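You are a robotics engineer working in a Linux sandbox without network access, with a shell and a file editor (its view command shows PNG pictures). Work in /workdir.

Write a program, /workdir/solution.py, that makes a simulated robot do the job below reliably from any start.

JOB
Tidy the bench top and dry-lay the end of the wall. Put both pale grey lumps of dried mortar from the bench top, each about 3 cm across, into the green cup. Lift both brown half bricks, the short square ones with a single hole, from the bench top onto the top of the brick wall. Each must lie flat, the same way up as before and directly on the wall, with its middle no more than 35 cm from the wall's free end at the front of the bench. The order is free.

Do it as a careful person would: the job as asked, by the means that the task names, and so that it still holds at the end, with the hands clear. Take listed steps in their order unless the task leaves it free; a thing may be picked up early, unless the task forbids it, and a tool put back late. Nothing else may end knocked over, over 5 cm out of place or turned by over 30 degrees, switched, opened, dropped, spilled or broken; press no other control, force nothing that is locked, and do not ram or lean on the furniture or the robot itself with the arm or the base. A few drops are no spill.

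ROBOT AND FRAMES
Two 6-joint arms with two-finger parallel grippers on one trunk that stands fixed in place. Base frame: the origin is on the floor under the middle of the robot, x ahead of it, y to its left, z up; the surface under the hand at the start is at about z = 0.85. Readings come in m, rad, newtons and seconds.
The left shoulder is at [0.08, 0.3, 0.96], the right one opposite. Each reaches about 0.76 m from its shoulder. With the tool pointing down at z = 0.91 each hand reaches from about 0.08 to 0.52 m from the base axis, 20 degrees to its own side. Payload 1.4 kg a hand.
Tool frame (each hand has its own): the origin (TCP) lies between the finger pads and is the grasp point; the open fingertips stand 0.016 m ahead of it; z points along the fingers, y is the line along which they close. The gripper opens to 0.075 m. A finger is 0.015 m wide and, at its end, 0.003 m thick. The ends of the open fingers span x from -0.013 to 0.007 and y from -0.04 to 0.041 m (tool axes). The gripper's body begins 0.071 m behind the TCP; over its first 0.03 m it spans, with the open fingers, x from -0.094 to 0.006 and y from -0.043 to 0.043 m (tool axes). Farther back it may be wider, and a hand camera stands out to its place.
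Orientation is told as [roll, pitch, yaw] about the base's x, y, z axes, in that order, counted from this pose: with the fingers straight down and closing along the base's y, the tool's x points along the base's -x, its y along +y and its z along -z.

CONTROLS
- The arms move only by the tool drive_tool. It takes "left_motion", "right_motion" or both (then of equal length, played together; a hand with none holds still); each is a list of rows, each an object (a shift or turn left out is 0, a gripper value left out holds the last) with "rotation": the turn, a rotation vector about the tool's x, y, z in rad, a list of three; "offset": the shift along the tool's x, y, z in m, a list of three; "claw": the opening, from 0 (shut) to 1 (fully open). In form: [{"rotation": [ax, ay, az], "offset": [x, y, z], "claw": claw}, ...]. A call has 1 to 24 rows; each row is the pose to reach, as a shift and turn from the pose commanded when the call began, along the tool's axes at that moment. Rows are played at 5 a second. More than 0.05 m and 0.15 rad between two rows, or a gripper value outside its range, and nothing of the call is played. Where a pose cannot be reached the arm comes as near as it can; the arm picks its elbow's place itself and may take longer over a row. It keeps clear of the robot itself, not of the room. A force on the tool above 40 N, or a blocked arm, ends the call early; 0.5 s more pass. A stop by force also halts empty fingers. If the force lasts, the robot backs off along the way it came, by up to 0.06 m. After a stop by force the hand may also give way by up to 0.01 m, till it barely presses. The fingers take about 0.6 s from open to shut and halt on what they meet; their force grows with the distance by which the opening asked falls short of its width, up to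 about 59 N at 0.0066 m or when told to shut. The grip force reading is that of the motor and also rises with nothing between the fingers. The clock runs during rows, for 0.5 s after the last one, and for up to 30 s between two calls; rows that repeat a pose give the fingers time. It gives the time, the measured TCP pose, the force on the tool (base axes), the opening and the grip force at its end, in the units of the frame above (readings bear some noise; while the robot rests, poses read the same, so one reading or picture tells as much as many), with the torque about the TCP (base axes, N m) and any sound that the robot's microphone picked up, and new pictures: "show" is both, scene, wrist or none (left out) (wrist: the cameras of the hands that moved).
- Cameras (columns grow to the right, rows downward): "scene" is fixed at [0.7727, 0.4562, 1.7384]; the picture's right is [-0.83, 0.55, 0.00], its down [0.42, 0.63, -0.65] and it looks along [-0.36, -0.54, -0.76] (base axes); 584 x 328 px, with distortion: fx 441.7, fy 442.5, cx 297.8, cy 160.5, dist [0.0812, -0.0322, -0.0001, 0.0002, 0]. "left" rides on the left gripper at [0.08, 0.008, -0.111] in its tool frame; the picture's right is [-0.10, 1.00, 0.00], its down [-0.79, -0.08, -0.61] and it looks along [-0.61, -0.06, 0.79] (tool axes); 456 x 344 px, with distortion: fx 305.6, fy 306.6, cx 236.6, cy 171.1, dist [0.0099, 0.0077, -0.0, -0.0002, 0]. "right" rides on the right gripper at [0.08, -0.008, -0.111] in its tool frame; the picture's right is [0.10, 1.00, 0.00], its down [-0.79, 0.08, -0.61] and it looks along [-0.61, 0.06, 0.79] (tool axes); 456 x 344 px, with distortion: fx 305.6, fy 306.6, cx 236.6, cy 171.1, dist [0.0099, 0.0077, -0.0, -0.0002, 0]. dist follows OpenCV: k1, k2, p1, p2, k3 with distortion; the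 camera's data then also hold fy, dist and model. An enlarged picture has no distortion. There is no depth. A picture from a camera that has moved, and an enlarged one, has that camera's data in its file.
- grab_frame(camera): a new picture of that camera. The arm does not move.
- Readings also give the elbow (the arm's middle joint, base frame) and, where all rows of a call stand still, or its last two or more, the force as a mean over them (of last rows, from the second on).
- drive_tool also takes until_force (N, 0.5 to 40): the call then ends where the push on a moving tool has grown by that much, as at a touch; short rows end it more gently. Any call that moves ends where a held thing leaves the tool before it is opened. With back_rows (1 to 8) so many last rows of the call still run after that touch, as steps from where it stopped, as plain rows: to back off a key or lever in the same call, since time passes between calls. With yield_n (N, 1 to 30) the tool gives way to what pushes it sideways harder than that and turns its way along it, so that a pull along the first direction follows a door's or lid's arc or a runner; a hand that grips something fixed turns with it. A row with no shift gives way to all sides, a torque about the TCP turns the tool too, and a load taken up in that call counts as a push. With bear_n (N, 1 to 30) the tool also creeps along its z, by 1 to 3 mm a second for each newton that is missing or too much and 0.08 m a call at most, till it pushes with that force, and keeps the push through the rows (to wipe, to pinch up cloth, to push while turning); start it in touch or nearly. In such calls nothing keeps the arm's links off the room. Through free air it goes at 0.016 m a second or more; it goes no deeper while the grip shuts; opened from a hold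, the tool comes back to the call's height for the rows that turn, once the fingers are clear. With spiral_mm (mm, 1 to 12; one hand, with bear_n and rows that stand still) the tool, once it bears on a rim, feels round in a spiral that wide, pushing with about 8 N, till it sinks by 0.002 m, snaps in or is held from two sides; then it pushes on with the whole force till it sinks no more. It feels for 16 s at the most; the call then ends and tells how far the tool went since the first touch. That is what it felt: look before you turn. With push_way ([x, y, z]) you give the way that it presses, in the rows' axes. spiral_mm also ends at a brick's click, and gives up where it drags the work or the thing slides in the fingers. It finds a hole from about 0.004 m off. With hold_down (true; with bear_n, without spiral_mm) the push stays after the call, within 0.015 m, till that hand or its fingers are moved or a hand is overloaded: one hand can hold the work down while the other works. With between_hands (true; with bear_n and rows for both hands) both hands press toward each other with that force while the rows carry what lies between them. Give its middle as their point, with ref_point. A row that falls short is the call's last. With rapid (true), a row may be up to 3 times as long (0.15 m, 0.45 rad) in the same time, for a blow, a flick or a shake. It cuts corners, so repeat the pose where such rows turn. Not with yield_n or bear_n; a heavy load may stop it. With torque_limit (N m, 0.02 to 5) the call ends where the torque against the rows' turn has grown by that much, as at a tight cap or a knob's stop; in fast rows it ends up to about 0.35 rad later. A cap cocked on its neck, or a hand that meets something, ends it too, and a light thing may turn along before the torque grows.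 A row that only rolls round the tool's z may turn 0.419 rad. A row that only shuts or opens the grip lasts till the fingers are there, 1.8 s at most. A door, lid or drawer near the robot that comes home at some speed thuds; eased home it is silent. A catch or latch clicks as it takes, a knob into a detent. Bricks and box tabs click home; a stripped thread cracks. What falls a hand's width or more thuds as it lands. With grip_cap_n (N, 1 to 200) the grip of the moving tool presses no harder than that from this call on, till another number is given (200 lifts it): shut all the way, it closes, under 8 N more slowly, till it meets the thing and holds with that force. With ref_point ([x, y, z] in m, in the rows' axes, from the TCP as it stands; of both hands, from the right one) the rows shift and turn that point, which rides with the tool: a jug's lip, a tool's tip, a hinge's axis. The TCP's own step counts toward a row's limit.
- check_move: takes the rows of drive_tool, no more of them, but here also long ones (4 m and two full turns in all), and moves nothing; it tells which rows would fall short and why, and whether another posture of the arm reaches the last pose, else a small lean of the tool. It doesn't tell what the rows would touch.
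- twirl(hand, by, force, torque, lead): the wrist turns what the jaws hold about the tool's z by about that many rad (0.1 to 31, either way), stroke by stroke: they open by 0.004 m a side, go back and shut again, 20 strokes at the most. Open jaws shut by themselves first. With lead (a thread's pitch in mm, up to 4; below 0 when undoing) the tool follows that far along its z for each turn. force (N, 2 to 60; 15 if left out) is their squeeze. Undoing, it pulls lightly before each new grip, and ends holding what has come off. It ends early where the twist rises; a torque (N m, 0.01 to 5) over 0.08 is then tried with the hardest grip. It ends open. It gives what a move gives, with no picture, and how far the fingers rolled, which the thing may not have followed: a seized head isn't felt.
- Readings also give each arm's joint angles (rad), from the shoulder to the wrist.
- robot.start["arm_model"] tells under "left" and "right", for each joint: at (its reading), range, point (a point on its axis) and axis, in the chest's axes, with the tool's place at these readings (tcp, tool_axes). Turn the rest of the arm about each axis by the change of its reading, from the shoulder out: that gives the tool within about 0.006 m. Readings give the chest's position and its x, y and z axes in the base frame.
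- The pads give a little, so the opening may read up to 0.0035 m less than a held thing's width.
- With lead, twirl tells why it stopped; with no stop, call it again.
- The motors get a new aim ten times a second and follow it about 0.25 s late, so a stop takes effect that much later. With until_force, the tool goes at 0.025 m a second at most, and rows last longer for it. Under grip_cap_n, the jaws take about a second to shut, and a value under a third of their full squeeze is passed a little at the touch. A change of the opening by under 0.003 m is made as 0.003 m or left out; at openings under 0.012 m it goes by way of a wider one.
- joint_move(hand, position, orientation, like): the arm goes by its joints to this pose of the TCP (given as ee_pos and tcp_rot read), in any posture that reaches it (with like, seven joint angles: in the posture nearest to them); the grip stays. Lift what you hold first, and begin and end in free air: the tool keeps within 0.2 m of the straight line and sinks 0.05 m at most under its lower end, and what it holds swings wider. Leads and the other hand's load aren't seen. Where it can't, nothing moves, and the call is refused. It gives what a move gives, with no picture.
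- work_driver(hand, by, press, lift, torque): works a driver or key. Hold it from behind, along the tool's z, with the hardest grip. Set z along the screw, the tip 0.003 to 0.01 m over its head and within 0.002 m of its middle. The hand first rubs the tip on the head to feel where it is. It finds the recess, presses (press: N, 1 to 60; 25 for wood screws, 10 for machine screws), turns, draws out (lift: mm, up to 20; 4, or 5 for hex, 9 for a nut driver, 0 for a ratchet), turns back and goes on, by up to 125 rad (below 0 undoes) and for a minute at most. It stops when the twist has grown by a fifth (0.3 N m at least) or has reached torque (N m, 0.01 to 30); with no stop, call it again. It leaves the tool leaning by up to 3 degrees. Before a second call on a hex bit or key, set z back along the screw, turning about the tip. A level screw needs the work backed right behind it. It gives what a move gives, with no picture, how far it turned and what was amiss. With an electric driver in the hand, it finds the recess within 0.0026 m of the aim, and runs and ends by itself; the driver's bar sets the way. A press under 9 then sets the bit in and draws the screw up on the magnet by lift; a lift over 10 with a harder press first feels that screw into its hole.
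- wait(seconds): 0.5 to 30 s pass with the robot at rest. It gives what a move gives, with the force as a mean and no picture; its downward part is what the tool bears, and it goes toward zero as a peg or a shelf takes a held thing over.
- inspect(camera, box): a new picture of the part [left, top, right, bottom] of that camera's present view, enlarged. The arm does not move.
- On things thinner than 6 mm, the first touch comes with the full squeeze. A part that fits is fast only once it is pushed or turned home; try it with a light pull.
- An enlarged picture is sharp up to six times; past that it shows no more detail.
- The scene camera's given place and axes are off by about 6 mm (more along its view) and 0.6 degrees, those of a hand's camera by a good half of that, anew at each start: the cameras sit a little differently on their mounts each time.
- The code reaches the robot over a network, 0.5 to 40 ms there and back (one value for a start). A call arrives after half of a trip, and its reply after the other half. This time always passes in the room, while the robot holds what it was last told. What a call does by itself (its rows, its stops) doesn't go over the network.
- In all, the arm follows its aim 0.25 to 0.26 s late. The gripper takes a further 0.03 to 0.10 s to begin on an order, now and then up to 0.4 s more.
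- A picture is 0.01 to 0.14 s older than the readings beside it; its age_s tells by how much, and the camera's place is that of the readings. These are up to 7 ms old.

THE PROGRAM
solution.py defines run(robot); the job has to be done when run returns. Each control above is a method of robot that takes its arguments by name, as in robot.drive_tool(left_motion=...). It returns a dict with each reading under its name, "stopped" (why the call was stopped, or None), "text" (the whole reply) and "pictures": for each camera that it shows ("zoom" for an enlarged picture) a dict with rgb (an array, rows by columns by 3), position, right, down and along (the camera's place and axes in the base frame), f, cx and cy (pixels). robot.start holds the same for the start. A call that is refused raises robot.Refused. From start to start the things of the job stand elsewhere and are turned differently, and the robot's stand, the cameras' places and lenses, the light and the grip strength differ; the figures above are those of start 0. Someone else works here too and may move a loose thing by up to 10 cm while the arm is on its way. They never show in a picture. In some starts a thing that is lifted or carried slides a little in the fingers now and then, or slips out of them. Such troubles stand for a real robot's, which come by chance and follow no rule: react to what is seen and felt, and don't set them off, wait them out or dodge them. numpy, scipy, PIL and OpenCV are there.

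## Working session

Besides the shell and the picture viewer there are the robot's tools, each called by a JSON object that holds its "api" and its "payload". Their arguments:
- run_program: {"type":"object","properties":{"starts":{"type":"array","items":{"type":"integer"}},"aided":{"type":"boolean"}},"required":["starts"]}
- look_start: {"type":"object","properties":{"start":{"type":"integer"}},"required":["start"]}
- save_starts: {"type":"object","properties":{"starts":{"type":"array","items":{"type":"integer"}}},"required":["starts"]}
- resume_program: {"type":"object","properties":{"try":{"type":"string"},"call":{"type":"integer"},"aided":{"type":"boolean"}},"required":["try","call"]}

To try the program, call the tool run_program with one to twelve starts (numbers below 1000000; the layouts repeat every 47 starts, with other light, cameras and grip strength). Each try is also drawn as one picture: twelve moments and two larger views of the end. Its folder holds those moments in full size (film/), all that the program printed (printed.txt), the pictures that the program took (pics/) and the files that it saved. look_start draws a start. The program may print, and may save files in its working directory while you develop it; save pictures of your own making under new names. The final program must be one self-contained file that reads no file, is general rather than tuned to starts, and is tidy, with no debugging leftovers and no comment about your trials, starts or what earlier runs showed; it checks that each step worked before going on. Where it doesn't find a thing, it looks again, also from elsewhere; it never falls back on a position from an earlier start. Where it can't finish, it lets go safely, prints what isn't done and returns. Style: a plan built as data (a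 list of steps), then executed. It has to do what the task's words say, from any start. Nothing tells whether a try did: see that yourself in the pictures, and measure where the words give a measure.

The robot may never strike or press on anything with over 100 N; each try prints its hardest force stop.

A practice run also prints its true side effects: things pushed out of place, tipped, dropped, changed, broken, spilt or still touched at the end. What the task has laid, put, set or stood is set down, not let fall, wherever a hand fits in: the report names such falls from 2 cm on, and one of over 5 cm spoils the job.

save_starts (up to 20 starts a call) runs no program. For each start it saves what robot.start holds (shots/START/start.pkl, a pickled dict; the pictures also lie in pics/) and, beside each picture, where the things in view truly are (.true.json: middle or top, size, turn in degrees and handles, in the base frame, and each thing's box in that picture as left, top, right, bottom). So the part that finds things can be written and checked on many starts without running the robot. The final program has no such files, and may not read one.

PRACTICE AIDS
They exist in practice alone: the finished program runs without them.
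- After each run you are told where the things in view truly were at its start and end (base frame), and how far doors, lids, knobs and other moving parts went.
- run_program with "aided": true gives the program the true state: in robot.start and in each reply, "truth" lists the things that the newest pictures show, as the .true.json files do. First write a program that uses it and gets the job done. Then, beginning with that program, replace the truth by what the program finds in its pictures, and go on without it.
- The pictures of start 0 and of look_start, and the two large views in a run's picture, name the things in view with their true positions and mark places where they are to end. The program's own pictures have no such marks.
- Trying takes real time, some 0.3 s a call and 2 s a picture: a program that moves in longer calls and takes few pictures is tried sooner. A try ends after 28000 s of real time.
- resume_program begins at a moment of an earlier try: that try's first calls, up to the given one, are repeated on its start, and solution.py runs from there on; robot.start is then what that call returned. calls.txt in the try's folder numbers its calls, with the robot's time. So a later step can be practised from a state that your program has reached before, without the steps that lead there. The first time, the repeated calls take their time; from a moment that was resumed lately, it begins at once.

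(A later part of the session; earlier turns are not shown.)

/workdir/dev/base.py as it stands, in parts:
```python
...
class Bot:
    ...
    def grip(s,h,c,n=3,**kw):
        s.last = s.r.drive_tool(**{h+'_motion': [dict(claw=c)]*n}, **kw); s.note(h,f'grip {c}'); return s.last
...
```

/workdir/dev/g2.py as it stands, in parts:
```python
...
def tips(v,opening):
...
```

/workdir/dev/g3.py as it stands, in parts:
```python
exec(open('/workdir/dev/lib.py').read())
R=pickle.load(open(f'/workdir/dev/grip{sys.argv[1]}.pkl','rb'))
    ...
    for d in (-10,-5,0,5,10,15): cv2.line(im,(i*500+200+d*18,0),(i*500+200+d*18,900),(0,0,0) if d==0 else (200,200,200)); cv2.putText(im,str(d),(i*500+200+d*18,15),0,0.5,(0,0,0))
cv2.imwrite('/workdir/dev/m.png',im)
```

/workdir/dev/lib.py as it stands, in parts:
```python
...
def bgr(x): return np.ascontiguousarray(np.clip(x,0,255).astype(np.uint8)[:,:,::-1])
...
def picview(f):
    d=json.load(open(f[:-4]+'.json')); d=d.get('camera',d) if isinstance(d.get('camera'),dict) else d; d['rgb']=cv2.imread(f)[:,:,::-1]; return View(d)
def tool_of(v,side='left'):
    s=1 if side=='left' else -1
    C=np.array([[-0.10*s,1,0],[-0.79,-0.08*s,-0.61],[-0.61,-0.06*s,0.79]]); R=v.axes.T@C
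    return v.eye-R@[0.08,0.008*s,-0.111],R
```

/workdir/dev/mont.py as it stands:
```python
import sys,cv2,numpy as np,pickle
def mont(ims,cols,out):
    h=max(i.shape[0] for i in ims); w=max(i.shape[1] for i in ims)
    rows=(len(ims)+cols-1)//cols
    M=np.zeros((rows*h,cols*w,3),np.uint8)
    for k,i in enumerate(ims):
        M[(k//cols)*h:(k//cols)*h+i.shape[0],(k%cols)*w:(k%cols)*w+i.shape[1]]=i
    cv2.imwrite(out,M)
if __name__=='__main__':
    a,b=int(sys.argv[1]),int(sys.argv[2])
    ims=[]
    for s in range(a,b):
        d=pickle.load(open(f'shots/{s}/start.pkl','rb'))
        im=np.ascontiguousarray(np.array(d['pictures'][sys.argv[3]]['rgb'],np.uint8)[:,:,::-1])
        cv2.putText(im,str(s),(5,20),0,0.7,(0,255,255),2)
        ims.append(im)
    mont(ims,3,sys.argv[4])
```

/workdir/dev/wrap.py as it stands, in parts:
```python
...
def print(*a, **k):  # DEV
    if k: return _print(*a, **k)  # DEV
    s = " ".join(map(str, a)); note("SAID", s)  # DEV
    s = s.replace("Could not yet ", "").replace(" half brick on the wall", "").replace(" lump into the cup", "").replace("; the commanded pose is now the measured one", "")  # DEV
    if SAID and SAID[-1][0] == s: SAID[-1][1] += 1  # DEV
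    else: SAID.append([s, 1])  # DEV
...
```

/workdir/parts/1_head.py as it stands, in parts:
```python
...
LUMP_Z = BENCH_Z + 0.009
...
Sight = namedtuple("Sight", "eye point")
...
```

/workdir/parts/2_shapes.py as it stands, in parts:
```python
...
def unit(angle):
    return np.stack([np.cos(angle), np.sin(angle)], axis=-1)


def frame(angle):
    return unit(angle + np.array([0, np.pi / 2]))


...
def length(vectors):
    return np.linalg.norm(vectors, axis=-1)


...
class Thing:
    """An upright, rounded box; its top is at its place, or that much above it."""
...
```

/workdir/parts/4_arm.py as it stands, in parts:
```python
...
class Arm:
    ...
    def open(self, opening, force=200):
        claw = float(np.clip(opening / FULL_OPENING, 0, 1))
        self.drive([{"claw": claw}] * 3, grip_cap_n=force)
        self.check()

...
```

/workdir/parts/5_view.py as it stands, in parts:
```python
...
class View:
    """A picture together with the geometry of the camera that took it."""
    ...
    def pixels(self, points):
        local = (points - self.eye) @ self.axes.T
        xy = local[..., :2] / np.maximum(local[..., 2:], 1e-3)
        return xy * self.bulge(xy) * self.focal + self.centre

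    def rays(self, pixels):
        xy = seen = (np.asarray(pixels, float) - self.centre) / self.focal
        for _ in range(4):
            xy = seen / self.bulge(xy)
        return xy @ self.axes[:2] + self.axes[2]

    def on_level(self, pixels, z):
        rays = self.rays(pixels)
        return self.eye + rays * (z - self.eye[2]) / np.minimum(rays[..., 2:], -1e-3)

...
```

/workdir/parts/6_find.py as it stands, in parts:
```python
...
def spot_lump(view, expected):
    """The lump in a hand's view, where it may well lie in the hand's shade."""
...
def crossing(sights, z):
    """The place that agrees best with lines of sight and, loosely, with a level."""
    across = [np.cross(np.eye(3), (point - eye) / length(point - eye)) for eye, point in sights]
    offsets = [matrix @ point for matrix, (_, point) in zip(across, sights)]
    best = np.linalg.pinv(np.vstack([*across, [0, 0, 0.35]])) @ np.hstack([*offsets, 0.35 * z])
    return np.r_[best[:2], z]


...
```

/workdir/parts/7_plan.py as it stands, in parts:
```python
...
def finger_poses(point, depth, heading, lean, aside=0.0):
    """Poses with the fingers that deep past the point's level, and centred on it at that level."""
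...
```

```bash
cd /workdir && cat dev/g5.py dev/lib.py dev/wrap.py; ls runs | grep ^021; ls runs/021_start19 | head; ls runs/021_start19/pics | head -20; sed -n 1,60p runs/021_start19/notes.txt | cut -c1-220
```

```text
import pickle,glob,sys,numpy as np,collections
R=[]
for f in sorted(sum([glob.glob(f'runs/{r}_*/grip.pkl') for r in sys.argv[1:]],[])):
    for r in pickle.load(open(f,'rb')):
        r['s']=f.split('start')[1].split('/')[0]; f_=r.get('fail','')
        r['out']='ok' if not f_ else 'stall' if 'closed to' in f_ and int(f_.split('closed to ')[1].split()[0])>39 else 'empty' if 'closed to' in f_ else ('late' if r.get('stage') else 'lift' if r['dbg'] and len(r['dbg'])>3 else 'pop') if 'left the' in f_ or 'lost' in f_ else 'other'
        h=r['h']; Fm=np.array([[np.cos(h),np.sin(h)],[-np.sin(h),np.cos(h)]]); r['Fm']=Fm
        r['d']=(Fm@(np.array(r['t1']['centre'])-r['t0']['centre'])[:2]*1e3).round() if 't1' in r else None
        R.append(r)
for k in ('lean','fw','F','press','size','s','landings'):
    print(k,{v:dict(collections.Counter(r['out'] for r in R if r[k]==v)) for v in sorted(set(r[k].item() if hasattr(r[k],'item') else r[k] for r in R))})
for r in R:
    if r['out']!='ok':
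        d=r['dbg']; print(r['s'],r['size'],'lean',r['lean'],'fw',r['fw'],'F',r['F'],'P',r['press'],r['out'],r['d'], d and f"seen {d[0]*1e3:.0f} err {(d[1]*1e3).round()}", d and len(d)>3 and f"w {d[3]*1e3:.0f} slide {(r['Fm']@(d[4]-d[2])[:2]*1e3).round()}", r['fail'][:60] if r['out']=='other' else '')
for size in (.027,.034):
    A=np.array([(r['dbg'][0],r['dbg'][3],r['w2'],r['dbg'][3]/r['dbg'][0]/10,r['dbg'][3]-r['w2'],*(r['Fm']@(r['dbg'][4]-r['dbg'][2])[:2])) for r in R if r['out']=='ok' and r['size']==size])*1e3
    print(size,'seen w w2 ratio creep slide'); print(np.percentile(A,[0,5,25,50,75,95,100],axis=0).round(1).T)
import sys,pickle,glob,os; sys.path.insert(0,'/workdir/dev')
from mont import mont
exec(compile(''.join(open(f).read() for f in sorted(glob.glob('/workdir/parts/*.py'))),'sol','exec'))
np.set_printoptions(precision=3,suppress=True,linewidth=170)
def mkview(d):
    v=View.__new__(View); v.__dict__.update(d); v.rgb=v.rgb.astype(np.float32); return v
def dataset():
    for f in sorted(glob.glob('/workdir/runs/*/data.pkl'),key=lambda f:int(f.split('start')[1].split('/')[0])):
        D=pickle.load(open(f,'rb')); D['name']=f.split('start')[1].split('/')[0]
        for v in D['views']: v['v']=mkview(v['view'])
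        yield D
def things(D,n): return [t for t in D['truth'] if t['name']==n]
def bgr(x): return np.ascontiguousarray(np.clip(x,0,255).astype(np.uint8)[:,:,::-1])
import json
def picview(f):
    d=json.load(open(f[:-4]+'.json')); d=d.get('camera',d) if isinstance(d.get('camera'),dict) else d; d['rgb']=cv2.imread(f)[:,:,::-1]; return View(d)
def tool_of(v,side='left'):
    s=1 if side=='left' else -1
    C=np.array([[-0.10*s,1,0],[-0.79,-0.08*s,-0.61],[-0.61,-0.06*s,0.79]]); R=v.axes.T@C
    return v.eye-R@[0.08,0.008*s,-0.111],R


_run, _print, SAID = run, print, []  # DEV
def print(*a, **k):  # DEV
    if k: return _print(*a, **k)  # DEV
    s = " ".join(map(str, a)); note("SAID", s)  # DEV
    s = s.replace("Could not yet ", "").replace(" half brick on the wall", "").replace(" lump into the cup", "").replace("; the commanded pose is now the measured one", "")  # DEV
    if SAID and SAID[-1][0] == s: SAID[-1][1] += 1  # DEV
    else: SAID.append([s, 1])  # DEV
def run(robot):  # DEV
    np.set_printoptions(suppress=True, linewidth=200)  # DEV
    try:  # DEV
        _run(robot)  # DEV
    finally:  # DEV
        open("notes.txt", "w").write("\n".join(NOTES))  # DEV
        _print("\n".join(s + (f" x{n}" if n > 1 else "") for s, n in SAID))  # DEV
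021_start0
021_start1
021_start10
021_start14
021_start19
021_start21
021_start25
021_start26
021_start3
021_start60
calls.txt
film
film.png
grip.pkl
notes.txt
pics
printed.txt
solution.py
000_left.json
000_left.png
000_right.json
000_right.png
000_scene.json
000_scene.png
006_scene.json
006_scene.png
012_left.json
012_left.png
015_left.json
015_left.png
026_left.json
026_left.png
028_left.json
028_left.png
039_left.json
039_left.png
045_left.json
045_left.png
    left 20 goal [0.17 0.47 1.   1.   0.2 ] miss [1. 0. 1. 4. 4.] w 0.075 F [1.4, 0.8, 1.5]  
    right 14 goal [ 0.24 -0.28  1.    0.1   0.2 ] miss [2. 0. 1. 1. 4.] w 0.075 F [2.5, 2.0, 1.1]  
    left 3 goal [0.17 0.47 1.   1.   0.2 ] miss [1. 0. 1. 4. 2.] w 0.062 F [1.0, 1.3, 1.9]  
    left 3 goal [0.17 0.47 1.   1.   0.2 ] miss [1. 0. 1. 4. 2.] w 0.062 F [1.4, 1.2, 1.7]  
    left 24 goal [0.4875 0.138  0.912  0.4232 0.45  ] miss [ 1. -0.  9. 10.  6.] w 0.062 F [2.5, -1.7, 3.1]  
    left 1 goal [0.4875 0.138  0.912  0.4232 0.45  ] miss [ 1.  0.  9. 10.  6.] w 0.062 F [0.2, 0.2, 1.8]  
look [('mortar dropping', [0.449, -0.006, 0.86]), ('mixing cup', [0.511, 0.281, 0.893]), ('mortar dropping', [0.492, 0.14, 0.858]), ('half brick', [0.505, -0.197, 0.878]), ('half brick', [0.553, -0.037, 0.878])]
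spotted [0.4785 0.1394 0.859 ] 1.4641 mapped [0.492 0.14  0.859]
    left 3 goal [0.474  0.1374 0.912  0.4232 0.45  ] miss [ -1.   0.  -6.  -9. -17.] w 0.062 F [4.9, -2.9, 0.3]  
    left 2 goal [0.474  0.1374 0.912  0.4232 0.45  ] miss [0. 0. 0. 3. 5.] w 0.062 F [3.0, -1.6, 0.5]  
look [('mortar dropping', [0.449, -0.006, 0.86]), ('mixing cup', [0.511, 0.281, 0.893]), ('mortar dropping', [0.492, 0.14, 0.858]), ('half brick', [0.505, -0.197, 0.878]), ('half brick', [0.553, -0.037, 0.878])]
spotted [0.477  0.1382 0.859 ] 1.5185 mapped [0.492 0.14  0.859]
    left 6 goal [0.4725 0.1362 0.875  0.4232 0.45  ] miss [ 3. -1. 13. 12. 21.] w 0.062 F [0.1, -0.5, 2.7]  
    left 2 goal [0.4725 0.1362 0.8695 0.4232 0.45  ] miss [ 3. -2. 13. 11. 20.] w 0.062 F [0.5, -0.9, 2.5]  
    left 2 goal [0.4725 0.1362 0.864  0.4232 0.45  ] miss [ 2. -2. 13. 11. 20.] w 0.062 F [-0.5, -0.4, 1.0]  
    left 2 goal [0.4725 0.1362 0.8585 0.4232 0.45  ] miss [ 3. -2. 12. 11. 20.] w 0.062 F [1.1, 0.4, 1.0]  
    left 2 goal [0.4725 0.1362 0.853  0.4232 0.45  ] miss [ 3. -2. 12. 13. 19.] w 0.062 F [0.1, 0.3, 1.7]  
    left 2 goal [0.4725 0.1362 0.8475 0.4232 0.45  ] miss [ 3. -2. 16. 13. 21.] w 0.062 F [0.3, 1.2, 4.1]  
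    left 2 goal [0.4725 0.1362 0.842  0.4232 0.45  ] miss [ 3. -1. 21. 12. 28.] w 0.062 F [1.1, -1.5, 5.6]  
    left 8 goal [0.4757 0.1354 0.8627 0.435  0.478 ] miss [-1. -0.  0. -2.  0.] w 0.0619 F [1.2, -0.7, 4.8]  
look [('mortar dropping', [0.449, -0.006, 0.86]), ('mixing cup', [0.511, 0.281, 0.893]), ('mortar dropping', [0.492, 0.14, 0.858]), ('half brick', [0.505, -0.197, 0.878]), ('half brick', [0.553, -0.037, 0.878])]
off 0.0014
close -0.0043 [0.4824 0.1401 0.8547] [2.7102 2.7744 0.    ]
    left 7 goal [0.4779 0.1381 0.9077 0.4232 0.45  ] miss [-0.  0. -1.  6.  4.] w 0.062 F [0.0, -0.7, -1.6]  
look [('mortar dropping', [0.449, -0.006, 0.86]), ('mixing cup', [0.511, 0.281, 0.893]), ('mortar dropping', [0.492, 0.14, 0.858]), ('half brick', [0.505, -0.197, 0.878]), ('half brick', [0.553, -0.037, 0.878])]
    left 6 goal [0.4752 0.139  0.8707 0.4232 0.45  ] miss [ 3. -1. 12. 17. 21.] w 0.062 F [0.8, 0.4, 1.2]  
    left 2 goal [0.4752 0.139  0.8652 0.4232 0.45  ] miss [ 2. -2. 13. 17. 23.] w 0.062 F [0.9, 0.1, 2.2]  
    left 2 goal [0.4752 0.139  0.8597 0.4232 0.45  ] miss [ 1. -2. 12. 13. 21.] w 0.062 F [-2.6, 1.2, 1.7]  
    left 2 goal [0.4752 0.139  0.8542 0.4232 0.45  ] miss [ 3. -2. 13. 17. 23.] w 0.062 F [0.2, 0.8, 1.5]  
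    left 2 goal [0.4752 0.139  0.8487 0.4232 0.45  ] miss [ 3. -3. 14. 17. 25.] w 0.062 F [0.1, 0.7, 3.3]  
    left 2 goal [0.4752 0.139  0.8432 0.4232 0.45  ] miss [ 4. -2. 19. 17. 25.] w 0.062 F [1.3, -1.0, 5.1]  
    left 2 goal [0.4752 0.139  0.8377 0.4232 0.45  ] miss [ 4. -2. 25. 13. 28.] w 0.0622 F [1.1, -2.7, 8.6]  
    left 8 goal [0.4789 0.1374 0.8623 0.436  0.478 ] miss [-0.  0.  0. -5.  2.] w 0.0619 F [-3.6, 1.3, 2.9]  
look [('mortar dropping', [0.449, -0.006, 0.86]), ('mixing cup', [0.511, 0.281, 0.893]), ('mortar dropping', [0.492, 0.14, 0.858]), ('half brick', [0.505, -0.197, 0.878]), ('half brick', [0.553, -0.037, 0.878])]
off 0.002
close -0.0046 [0.4841 0.1421 0.8544] [1.1262 2.5185 0.    ]
    left 3 goal [0.4789 0.1374 0.8623 0.436  0.478 ] miss [ -6.   5.  -1. -20. -12.] w 0.0 F [0.1, -0.5, 5.2]  
    left 3 goal [0.4789 0.1374 0.8623 0.436  0.478 ] miss [  0.  -3.   1.  -5. -12.] w 0.0529 F [0.5, -0.1, 4.5]  
    left 3 goal [0.4789 0.1374 0.8623 0.436  0.478 ] miss [ 1. -5.  1.  2. -5.] w 0.0618 F [0.7, -0.2, 3.8]  
    left 4 goal [0.4789 0.1374 0.92   0.436  0.478 ] miss [  1.   0.  -4.  -7. -12.] w 0.0619 F [5.1, -2.3, -0.7]  
    left 3 goal [0.4789 0.1374 0.92   0.436  0.478 ] miss [  1.   0.  -4.  -7. -12.] w 0.0619 F [3.7, -2.0, -0.8]  
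    left 9 goal [ 0.5011  0.1519  0.912  -0.1761  0.45  ] miss [-3.  0.  1.  2. -2.] w 0.0619 F [-6.4, 3.2, -1.4]  
    left 3 goal [ 0.5011  0.1519  0.912  -0.1761  0.45  ] miss [-2.  0.  2.  2.  0.] w 0.0619 F [-3.5, 1.0, -2.2]  
    left 2 goal [ 0.5011  0.1519  0.912  -0.1761  0.45  ] miss [-2.  0.  2.  2.  0.] w 0.0619 F [-3.9, 1.3, -1.4]  
look [('mortar dropping', [0.449, -0.006, 0.86]), ('mixing cup', [0.511, 0.281, 0.893]), ('mortar dropping', [0.506, 0.151, 0.858]), ('half brick', [0.505, -0.197, 0.878]), ('half brick', [0.553, -0.037, 0.878])]
spotted [0.4921 0.1576 0.859 ] 0.0582 mapped [0.506 0.151 0.859]
    left 3 goal [ 0.4872  0.1585  0.912  -0.1761  0.45  ] miss [-0. -2. -4.  0. -8.] w 0.0619 F [4.2, -2.7, 0.6]  
    left 2 goal [ 0.4872  0.1585  0.912  -0.1761  0.45  ] miss [ 0.  1. -2. -4. -7.] w 0.0619 F [3.5, -1.9, -0.6]  
look [('mortar dropping', [0.449, -0.006, 0.86]), ('mixing cup', [0.511, 0.281, 0.893]), ('mortar dropping', [0.506, 0.151, 0.858]), ('half brick', [0.505, -0.197, 0.878]), ('half brick', [0.553, -0.037, 0.878])]
spotted [0.4907 0.1579 0.859 ] 0.0358 mapped [0.506 0.151 0.859]
    left 6 goal [ 0.4859  0.1588  0.875  -0.1761  0.45  ] miss [ 3.  1. 11. -2. 21.] w 0.0619 F [0.4, 0.3, 1.6]  
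    left 2 goal [ 0.4859  0.1588  0.8695 -0.1761  0.45  ] miss [ 2.  1. 10. -2. 16.] w 0.0619 F [-0.9, -0.1, 1.6]  
    left 2 goal [ 0.4859  0.1588  0.864  -0.1761  0.45  ] miss [ 2.  1. 11. -2. 20.] w 0.0619 F [-0.4, -0.5, 1.5]  
    left 2 goal [ 0.4859  0.1588  0.8585 -0.1761  0.45  ] miss [ 3.  1. 11. -2. 18.] w 0.0619 F [-1.3, 0.1, 2.3]  
    left 2 goal [ 0.4859  0.1588  0.853  -0.1761  0.45  ] miss [ 4.  1. 12. -2. 18.] w 0.0619 F [0.0, -0.8, 1.6]  
    left 2 goal [ 0.4859  0.1588  0.8475 -0.1761  0.45  ] miss [ 4.  1. 15. -2. 21.] w 0.0618 F [1.2, -0.9, 4.1]  
    left 2 goal [ 0.4859  0.1588  0.842  -0.1761  0.45  ] miss [ 4.  0. 20. -2. 21.] w 0.0618 F [0.2, 0.2, 6.9]  
    left 2 goal [ 0.4859  0.1588  0.8365 -0.1761  0.45  ] miss [ 4.  0. 25. -2. 27.] w 0.0617 F [-0.4, 1.1, 9.1]  
    left 8 goal [ 0.4894  0.1589  0.8614 -0.178   0.477 ] miss [-1. -1.  0. -2. -4.] w 0.0619 F [0.6, 1.0, 2.2]  
look [('mortar dropping', [0.449, -0.006, 0.86]), ('mixing cup', [0.511, 0.281, 0.893]), ('mortar dropping', [0.506, 0.151, 0.858]), ('half brick', [0.505, -0.197, 0.878]), ('half brick', [0.553, -0.037, 0.878])]
```

```bash
cd /workdir && cat > dev/g6.py <<'EOF'
exec(open('/workdir/dev/lib.py').read())
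from multiprocessing import Pool
def work(d):
    R=pickle.load(open(d+'/grip.pkl','rb'))
    P=sorted(glob.glob(d+'/pics/*_left.png'),key=lambda f:int(os.path.basename(f).split('_')[0]))
    T=[tool_of(picview(f))[0] for f in P]; j=0; out=[]
    for r in R:
        r['s']=d.split('start')[1]; f_=r.get('fail','')
        r['out']='ok' if not f_ else 'empty' if 'closed to' in f_ else ('late' if r.get('stage') else 'lift' if r['dbg'] and len(r['dbg'])>3 else 'pop') if 'left the' in f_ or 'lost' in f_ else 'other'
        r['d']=(frame(r['h'])@(np.array(r['t1']['centre'])-r['t0']['centre'])[:2]*1e3).round() if 't1' in r else None
        if not r['dbg']: continue
        k=[i for i in range(j,len(T)) if length(T[i]-r['dbg'][2])<0.0016]
        if not k: print('nomatch'); continue
        k=[i for i in k if i<k[0]+8]
        j=min(k,key=lambda i:length(T[i]-r['dbg'][2])); r['pic']=P[j]; r['hover']=P[j-1]; r['next']=P[j+1] if j+1<len(P) else None; j+=1
        out.append(r)
    return out
if __name__=='__main__':
    R=sum(Pool(8).map(work,sorted(os.path.dirname(f) for f in glob.glob(f'/workdir/runs/{sys.argv[1]}_*/grip.pkl'))),[])
    pickle.dump(R,open(f'/workdir/dev/grip{sys.argv[1]}.pkl','wb')); print(len(R))
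EOF
python3 dev/g6.py 021; cat dev/mont.py
cat > dev/g7.py <<'EOF'
exec(open('/workdir/dev/lib.py').read())
R=pickle.load(open('/workdir/dev/grip021.pkl','rb'))
ims=[]
for s in ['19','25','0','10']:
  rs=[r for r in R if r['s']==s]
  for r in [x for x in rs if x['out']=='ok'][:1]+[x for x in rs if x['out']!='ok'][:2]:
    v=picview(r['pic']); p,Rm=tool_of(v); im=cv2.resize(bgr(v.rgb),None,fx=2,fy=2,interpolation=cv2.INTER_CUBIC)
    for sd in (-1,1):
        for x,z in ((0.006,0.016),(-0.005,0.016),(0.006,0),(0.006,-0.02)):
            e=v.pixels(p+Rm@[x,sd*0.031,z]); cv2.circle(im,tuple((2*e+.5).astype(int)),2,(0,255,0),-1)
    im=im[140:500,200:720].copy()
    cv2.putText(im,f"s{s} l{r['lean']} fw{r['fw']} {r['out']} {r['d'] if r['out']!='ok' else (r['loc']*1e3).round()}",(3,15),0,0.55,(255,255,0),2)
    ims.append(im)
cv2.imwrite('/workdir/dev/m.png',np.vstack([np.hstack(ims[i:i+3]) for i in range(0,12,3)]))
EOF
python3 dev/g7.py
```

```text
213
import sys,cv2,numpy as np,pickle
def mont(ims,cols,out):
    h=max(i.shape[0] for i in ims); w=max(i.shape[1] for i in ims)
    rows=(len(ims)+cols-1)//cols
    M=np.zeros((rows*h,cols*w,3),np.uint8)
    for k,i in enumerate(ims):
        M[(k//cols)*h:(k//cols)*h+i.shape[0],(k%cols)*w:(k%cols)*w+i.shape[1]]=i
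    cv2.imwrite(out,M)
if __name__=='__main__':
    a,b=int(sys.argv[1]),int(sys.argv[2])
    ims=[]
    for s in range(a,b):
        d=pickle.load(open(f'shots/{s}/start.pkl','rb'))
        im=np.ascontiguousarray(np.array(d['pictures'][sys.argv[3]]['rgb'],np.uint8)[:,:,::-1])
        cv2.putText(im,str(s),(5,20),0,0.7,(0,255,255),2)
        ims.append(im)
    mont(ims,3,sys.argv[4])
```

View /workdir/dev/m.png

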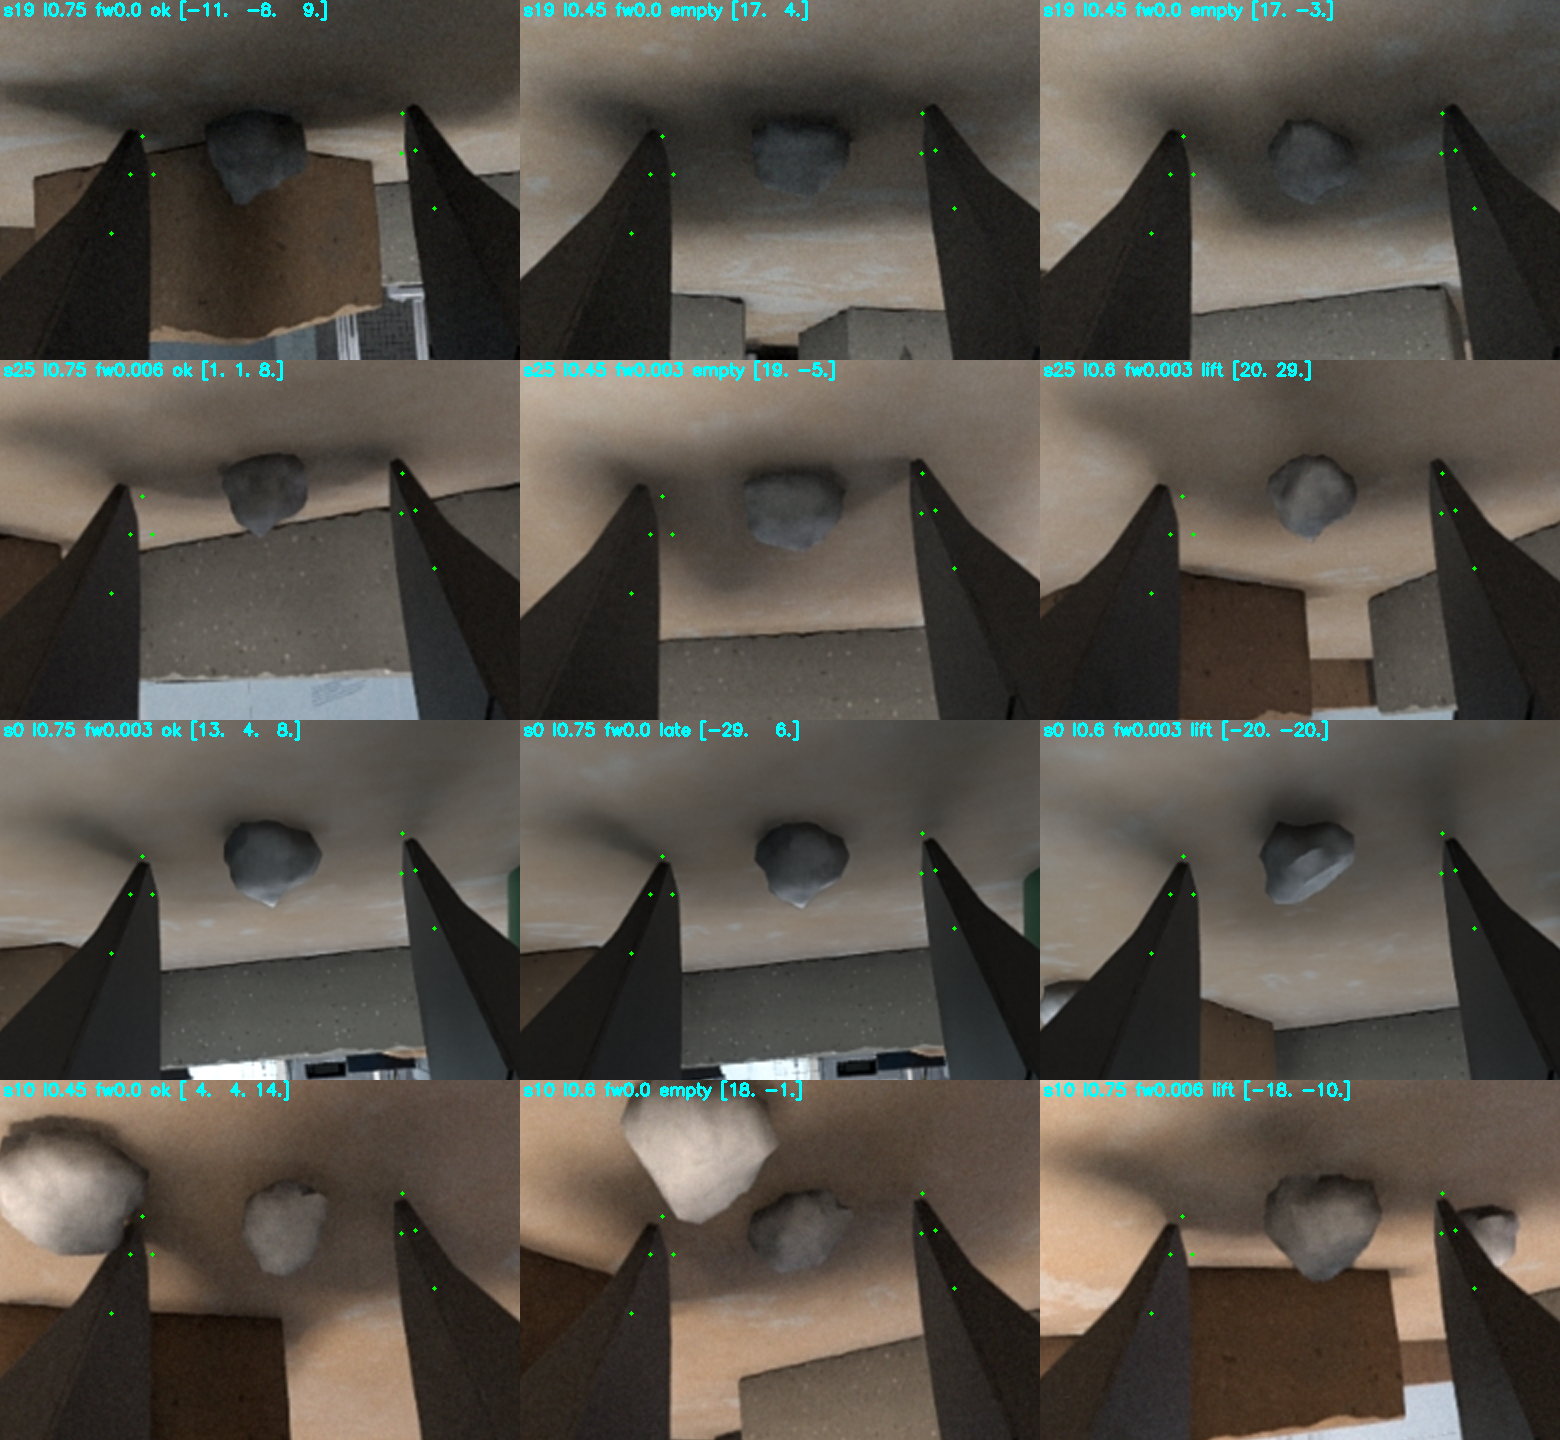

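```bash
cd /workdir && cat > dev/g8.py <<'EOF'
exec(open('/workdir/dev/lib.py').read())
from multiprocessing import Pool
exec(open('/workdir/dev/g2.py').read().split('from multiprocessing import Pool')[1].split('def work')[0])
R=pickle.load(open('/workdir/dev/grip021.pkl','rb'))
def work(r):
    h,c=picview(r['hover']),picview(r['pic']); p,Rm=tool_of(c)
    try: r['tips']=tips(h,0.062)
    except Exception: r['tips']=np.full((2,2),np.nan)
    pose=np.r_[r['dbg'][2],r['h'],r['lean']]
    off=finger_poses(np.zeros(3),0.009,r['h'],np.array([r['lean']]))[0,:3]
    r['mid']=mid=pose[:3]-off
    for k,v in (('H',h),('C',c)):
        r['v'+k]={a:b for a,b in v.__dict__.items() if a!='rgb'}; r['R'+k]=tool_of(v)
        try: l=spot_lump(v,Thing(mid)); r['px'+k]=v.pixels(l.place); r['w'+k]=2*l.radius
        except Setback: r['px'+k]=None
    return r
if __name__=='__main__':
    R=Pool(8).map(work,R); pickle.dump(R,open('/workdir/dev/grip021b.pkl','wb'))
    for s in sorted({r['s'] for r in R}):
        t=np.array([r['tips'] for r in R if r['s']==s]); o=[r for r in R if r['s']==s]
        print(s,np.nanmedian(t,0).ravel().round(1),np.nanmedian(abs(t-np.nanmedian(t,0)),0).ravel().round(1),sum(r['out']=='ok' for r in o),'fwd',sum(r['out']!='ok' and r['d'] is not None and r['d'][0]>0 for r in o),'back',sum(r['out']!='ok' and r['d'] is not None and r['d'][0]<=0 for r in o),'rise',np.median([r['mid'][2]-LUMP_Z for r in o]).round(4),'unseen',sum(r['pxC'] is None for r in o))
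EOF
OMP_NUM_THREADS=1 python3 dev/g8.py
```

```text
0 [3.2 2.6 0.8 2.6] [0.3 0.  0.2 0. ] 20 fwd 0 back 5 rise 0.0072 unseen 0
1 [-2.3  2.6 -2.2  1.6] [0.4 0.  0.2 0. ] 22 fwd 0 back 4 rise 0.0049 unseen 0
10 [-4.   3.6 -3.7  3.6] [1.8 0.5 0.1 0. ] 22 fwd 1 back 3 rise 0.0071 unseen 0
14 [ 5.8 -3.4  5.2 -3.4] [0.3 0.  0.4 0. ] 23 fwd 1 back 2 rise 0.0087 unseen 0
19 [-2.4 -3.4  1.8 -4.4] [0.5 0.  0.2 0. ] 6 fwd 15 back 1 rise -0.006 unseen 0
21 [2.4 4.6 4.2 4.6] [0.3 0.  0.2 0. ] 24 fwd 1 back 1 rise -0.0013 unseen 0
25 [-8.5 -6.4 -5.8 -6.4] [0.4 0.  0.1 0. ] 5 fwd 13 back 2 rise -0.0017 unseen 0
26 [-4.1 -2.4 -3.7 -1.4] [0.3 0.  0.  0. ] 1 fwd 0 back 5 rise 0.0029 unseen 0
3 [-0.4  0.6 -2.2  0.6] [0.2 0.  0.2 0. ] 10 fwd 0 back 1 rise 0.009 unseen 0
60 [-5.2  5.6 -6.7  7.6] [0.5 1.  0.  0. ] 22 fwd 1 back 2 rise -0.0029 unseen 0
```

```bash
cd /workdir && cat > dev/g9.py <<'EOF'
exec(open('/workdir/dev/lib.py').read())
import matplotlib; matplotlib.use('Agg'); import matplotlib.pyplot as plt
R=pickle.load(open('/workdir/dev/grip021b.pkl','rb'))
S=sorted({r['s'] for r in R}); TP={s:np.nanmedian([r['tips'] for r in R if r['s']==s],0) for s in S}
R=[r for r in R if r['pxH'] is not None and r['pxC'] is not None and r['out']!='other' and r['d'] is not None]
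def V(r,k,cal):
    v=View.__new__(View); v.__dict__.update(r['v'+k]); p,Rm=r['R'+k]
    if cal:
        T=np.array([p+Rm@[0.006,sd*0.0325,0.016] for sd in (-1,1)]); rays=v.rays(v.pixels(T)+TP[r['s']])
        A=[np.cross(np.eye(3),x/length(x)) for x in rays]
        v.eye=np.linalg.lstsq(np.vstack(A+[0.15*np.eye(3)]),np.hstack([a@t for a,t in zip(A,T)]+[0.15*v.eye]),rcond=None)[0]
    return v
def est(r):
    o={}; u=unit(r['h']); z=r['mid'][2]; zs=z+(r['size']-.0305)*0.3
    for cal in (0,1):
        h,c=V(r,'H',cal),V(r,'C',cal); sh,sc=Sight(h.eye,h.on_level(r['pxH'],z)),Sight(c.eye,c.on_level(r['pxC'],z))
        o[f'cross{cal}']=crossing([sh,sc],z)
        if cal:
            o['hover']=sh.point; o['close']=sc.point; o['closeS']=c.on_level(r['pxC'],zs); o['hoverS']=h.on_level(r['pxH'],zs)
            A=[np.cross(np.eye(3),(b-a)/length(b-a)) for a,b in (sh,sc)]
            o['tri']=t=np.linalg.lstsq(np.vstack(A),np.r_[A[0]@sh.point,A[1]@sc.point],rcond=None)[0]; r['triz']=t[2]-z
    return {k:1e3*u@(v-r['mid'])[:2] for k,v in o.items()}
for r in R: r['e']=est(r); r['c']=0 if r['out']=='ok' else np.sign(r['d'][0])
if __name__=='__main__':
  K=list(R[0]['e']); fig,ax=plt.subplots(len(K),1,figsize=(11,13),sharex=True); rng=np.random.default_rng(0)
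  for a,k in zip(ax,K):
    for r in R: a.plot(r['e'][k],r['lean']+rng.uniform(-.05,.05),{0:'g.',1:'r>',-1:'b<'}[r['c']],ms=4 if r['size']<.03 else 7)
    a.set_ylabel(k); a.grid(); a.set_xlim(-22,22)
  plt.tight_layout(); plt.savefig('/workdir/dev/m.png',dpi=85)
EOF
python3 dev/g9.py
```

```text
Traceback (most recent call last):
  File "/workdir/dev/g9.py", line 2, in <module>
    import matplotlib; matplotlib.use('Agg'); import matplotlib.pyplot as plt
    ^^^^^^^^^^^^^^^^^
ModuleNotFoundError: No module named 'matplotlib'
```

View /workdir/dev/m.png

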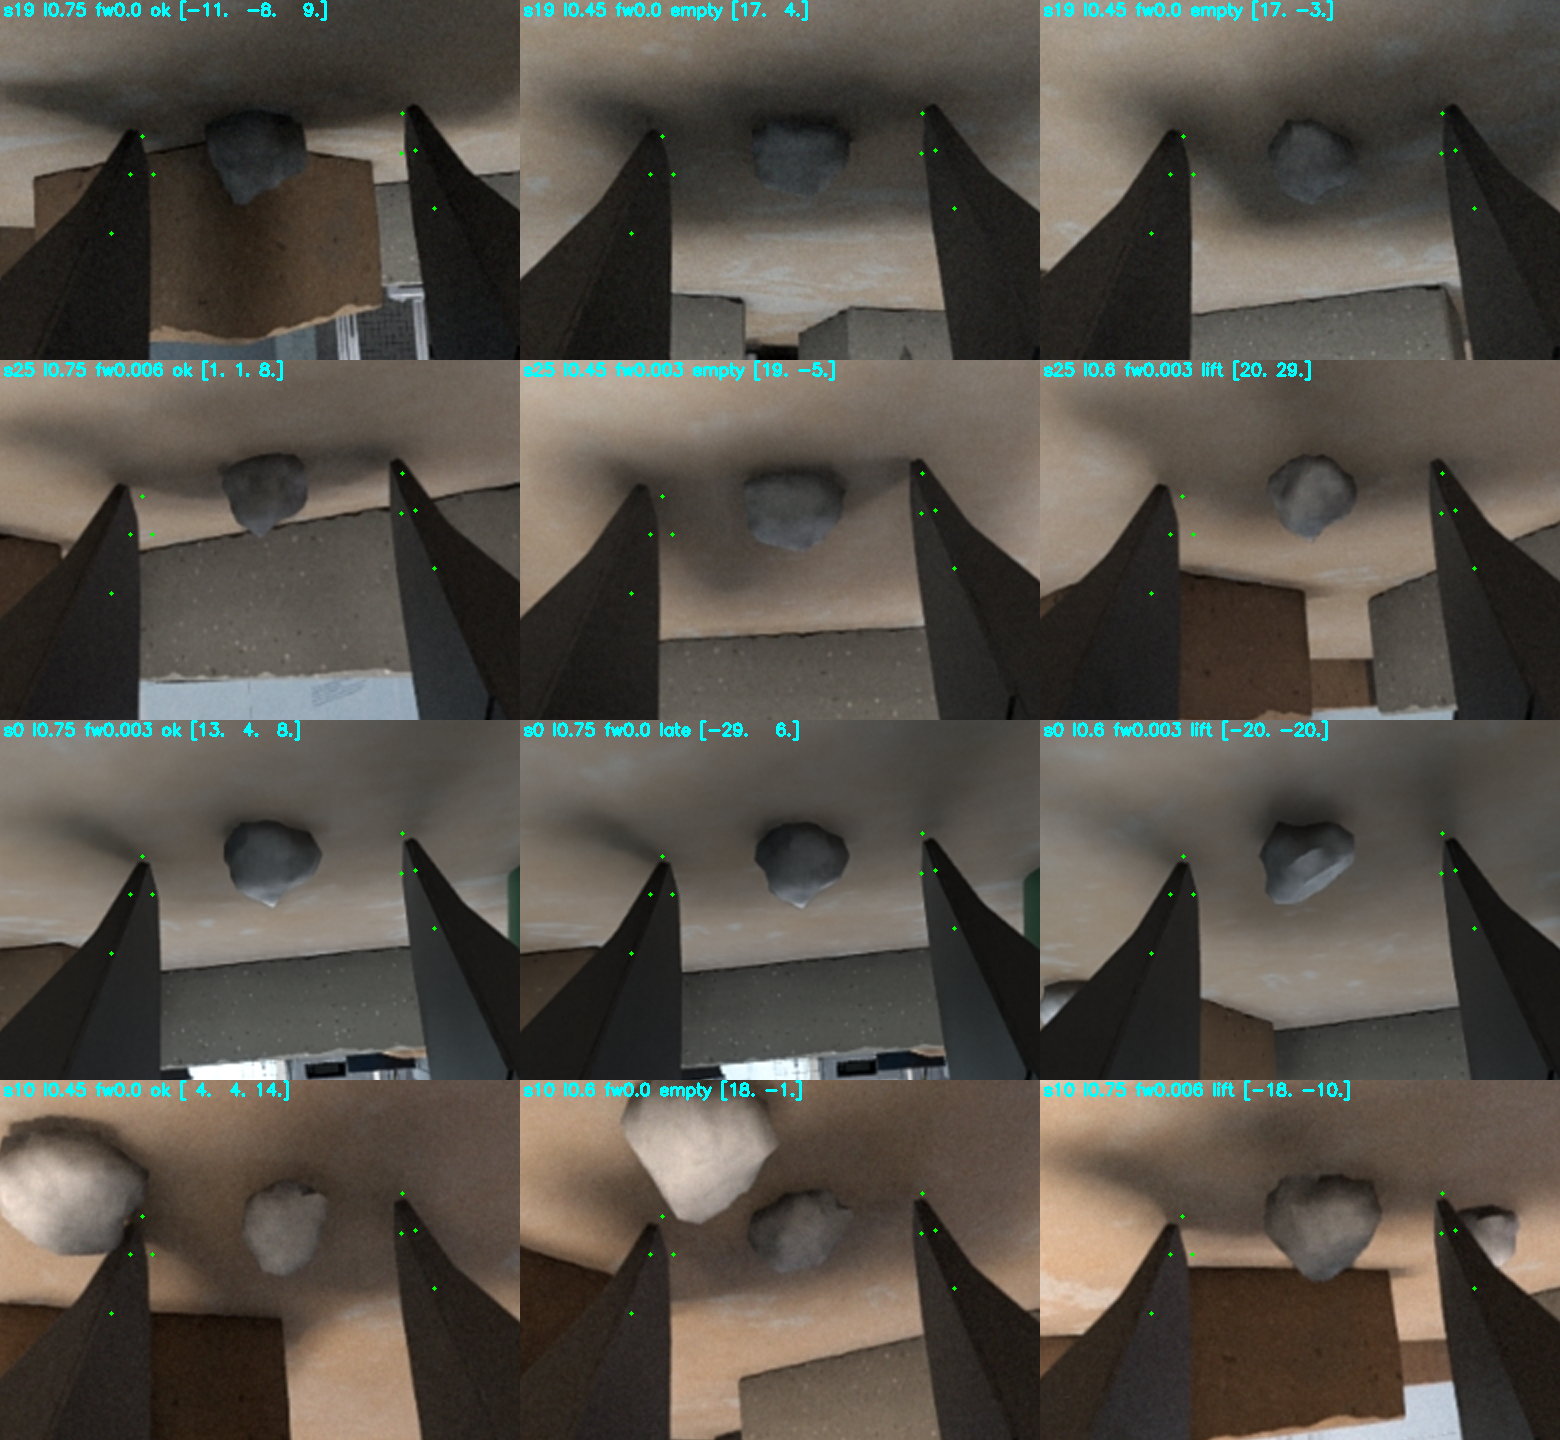

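```bash
cd /workdir && python3 - <<'EOF'
s=open('dev/g9.py').read().replace("import matplotlib; matplotlib.use('Agg'); import matplotlib.pyplot as plt\n","")
s=s.split("if __name__")[0]+'''
def plot(K):
  im=np.full((130*len(K),900,3),255,np.uint8); rng=np.random.default_rng(0)
  for i,k in enumerate(K):
    for x in range(-20,21,5): cv2.line(im,(450+20*x,130*i),(450+20*x,130*i+125),(200,200,200) if x else (0,0,0))
    for r in R: cv2.circle(im,(int(450+20*r['e'][k]),int(130*i+125-(r['lean']-.2+rng.uniform(-.05,.05))*190)),2 if r['size']<.03 else 4,{0:(0,170,0),1:(0,0,255),-1:(255,0,0)}[r['c']],-1 if r['c'] else 1)
    cv2.putText(im,k,(3,130*i+20),0,.6,(0,0,0),1)
  cv2.imwrite('/workdir/dev/m.png',im)
if __name__=='__main__': plot(list(R[0]['e']))
'''
open('dev/g9.py','w').write(s)
EOF
python3 dev/g9.py && echo ok
```

```text
ok
```

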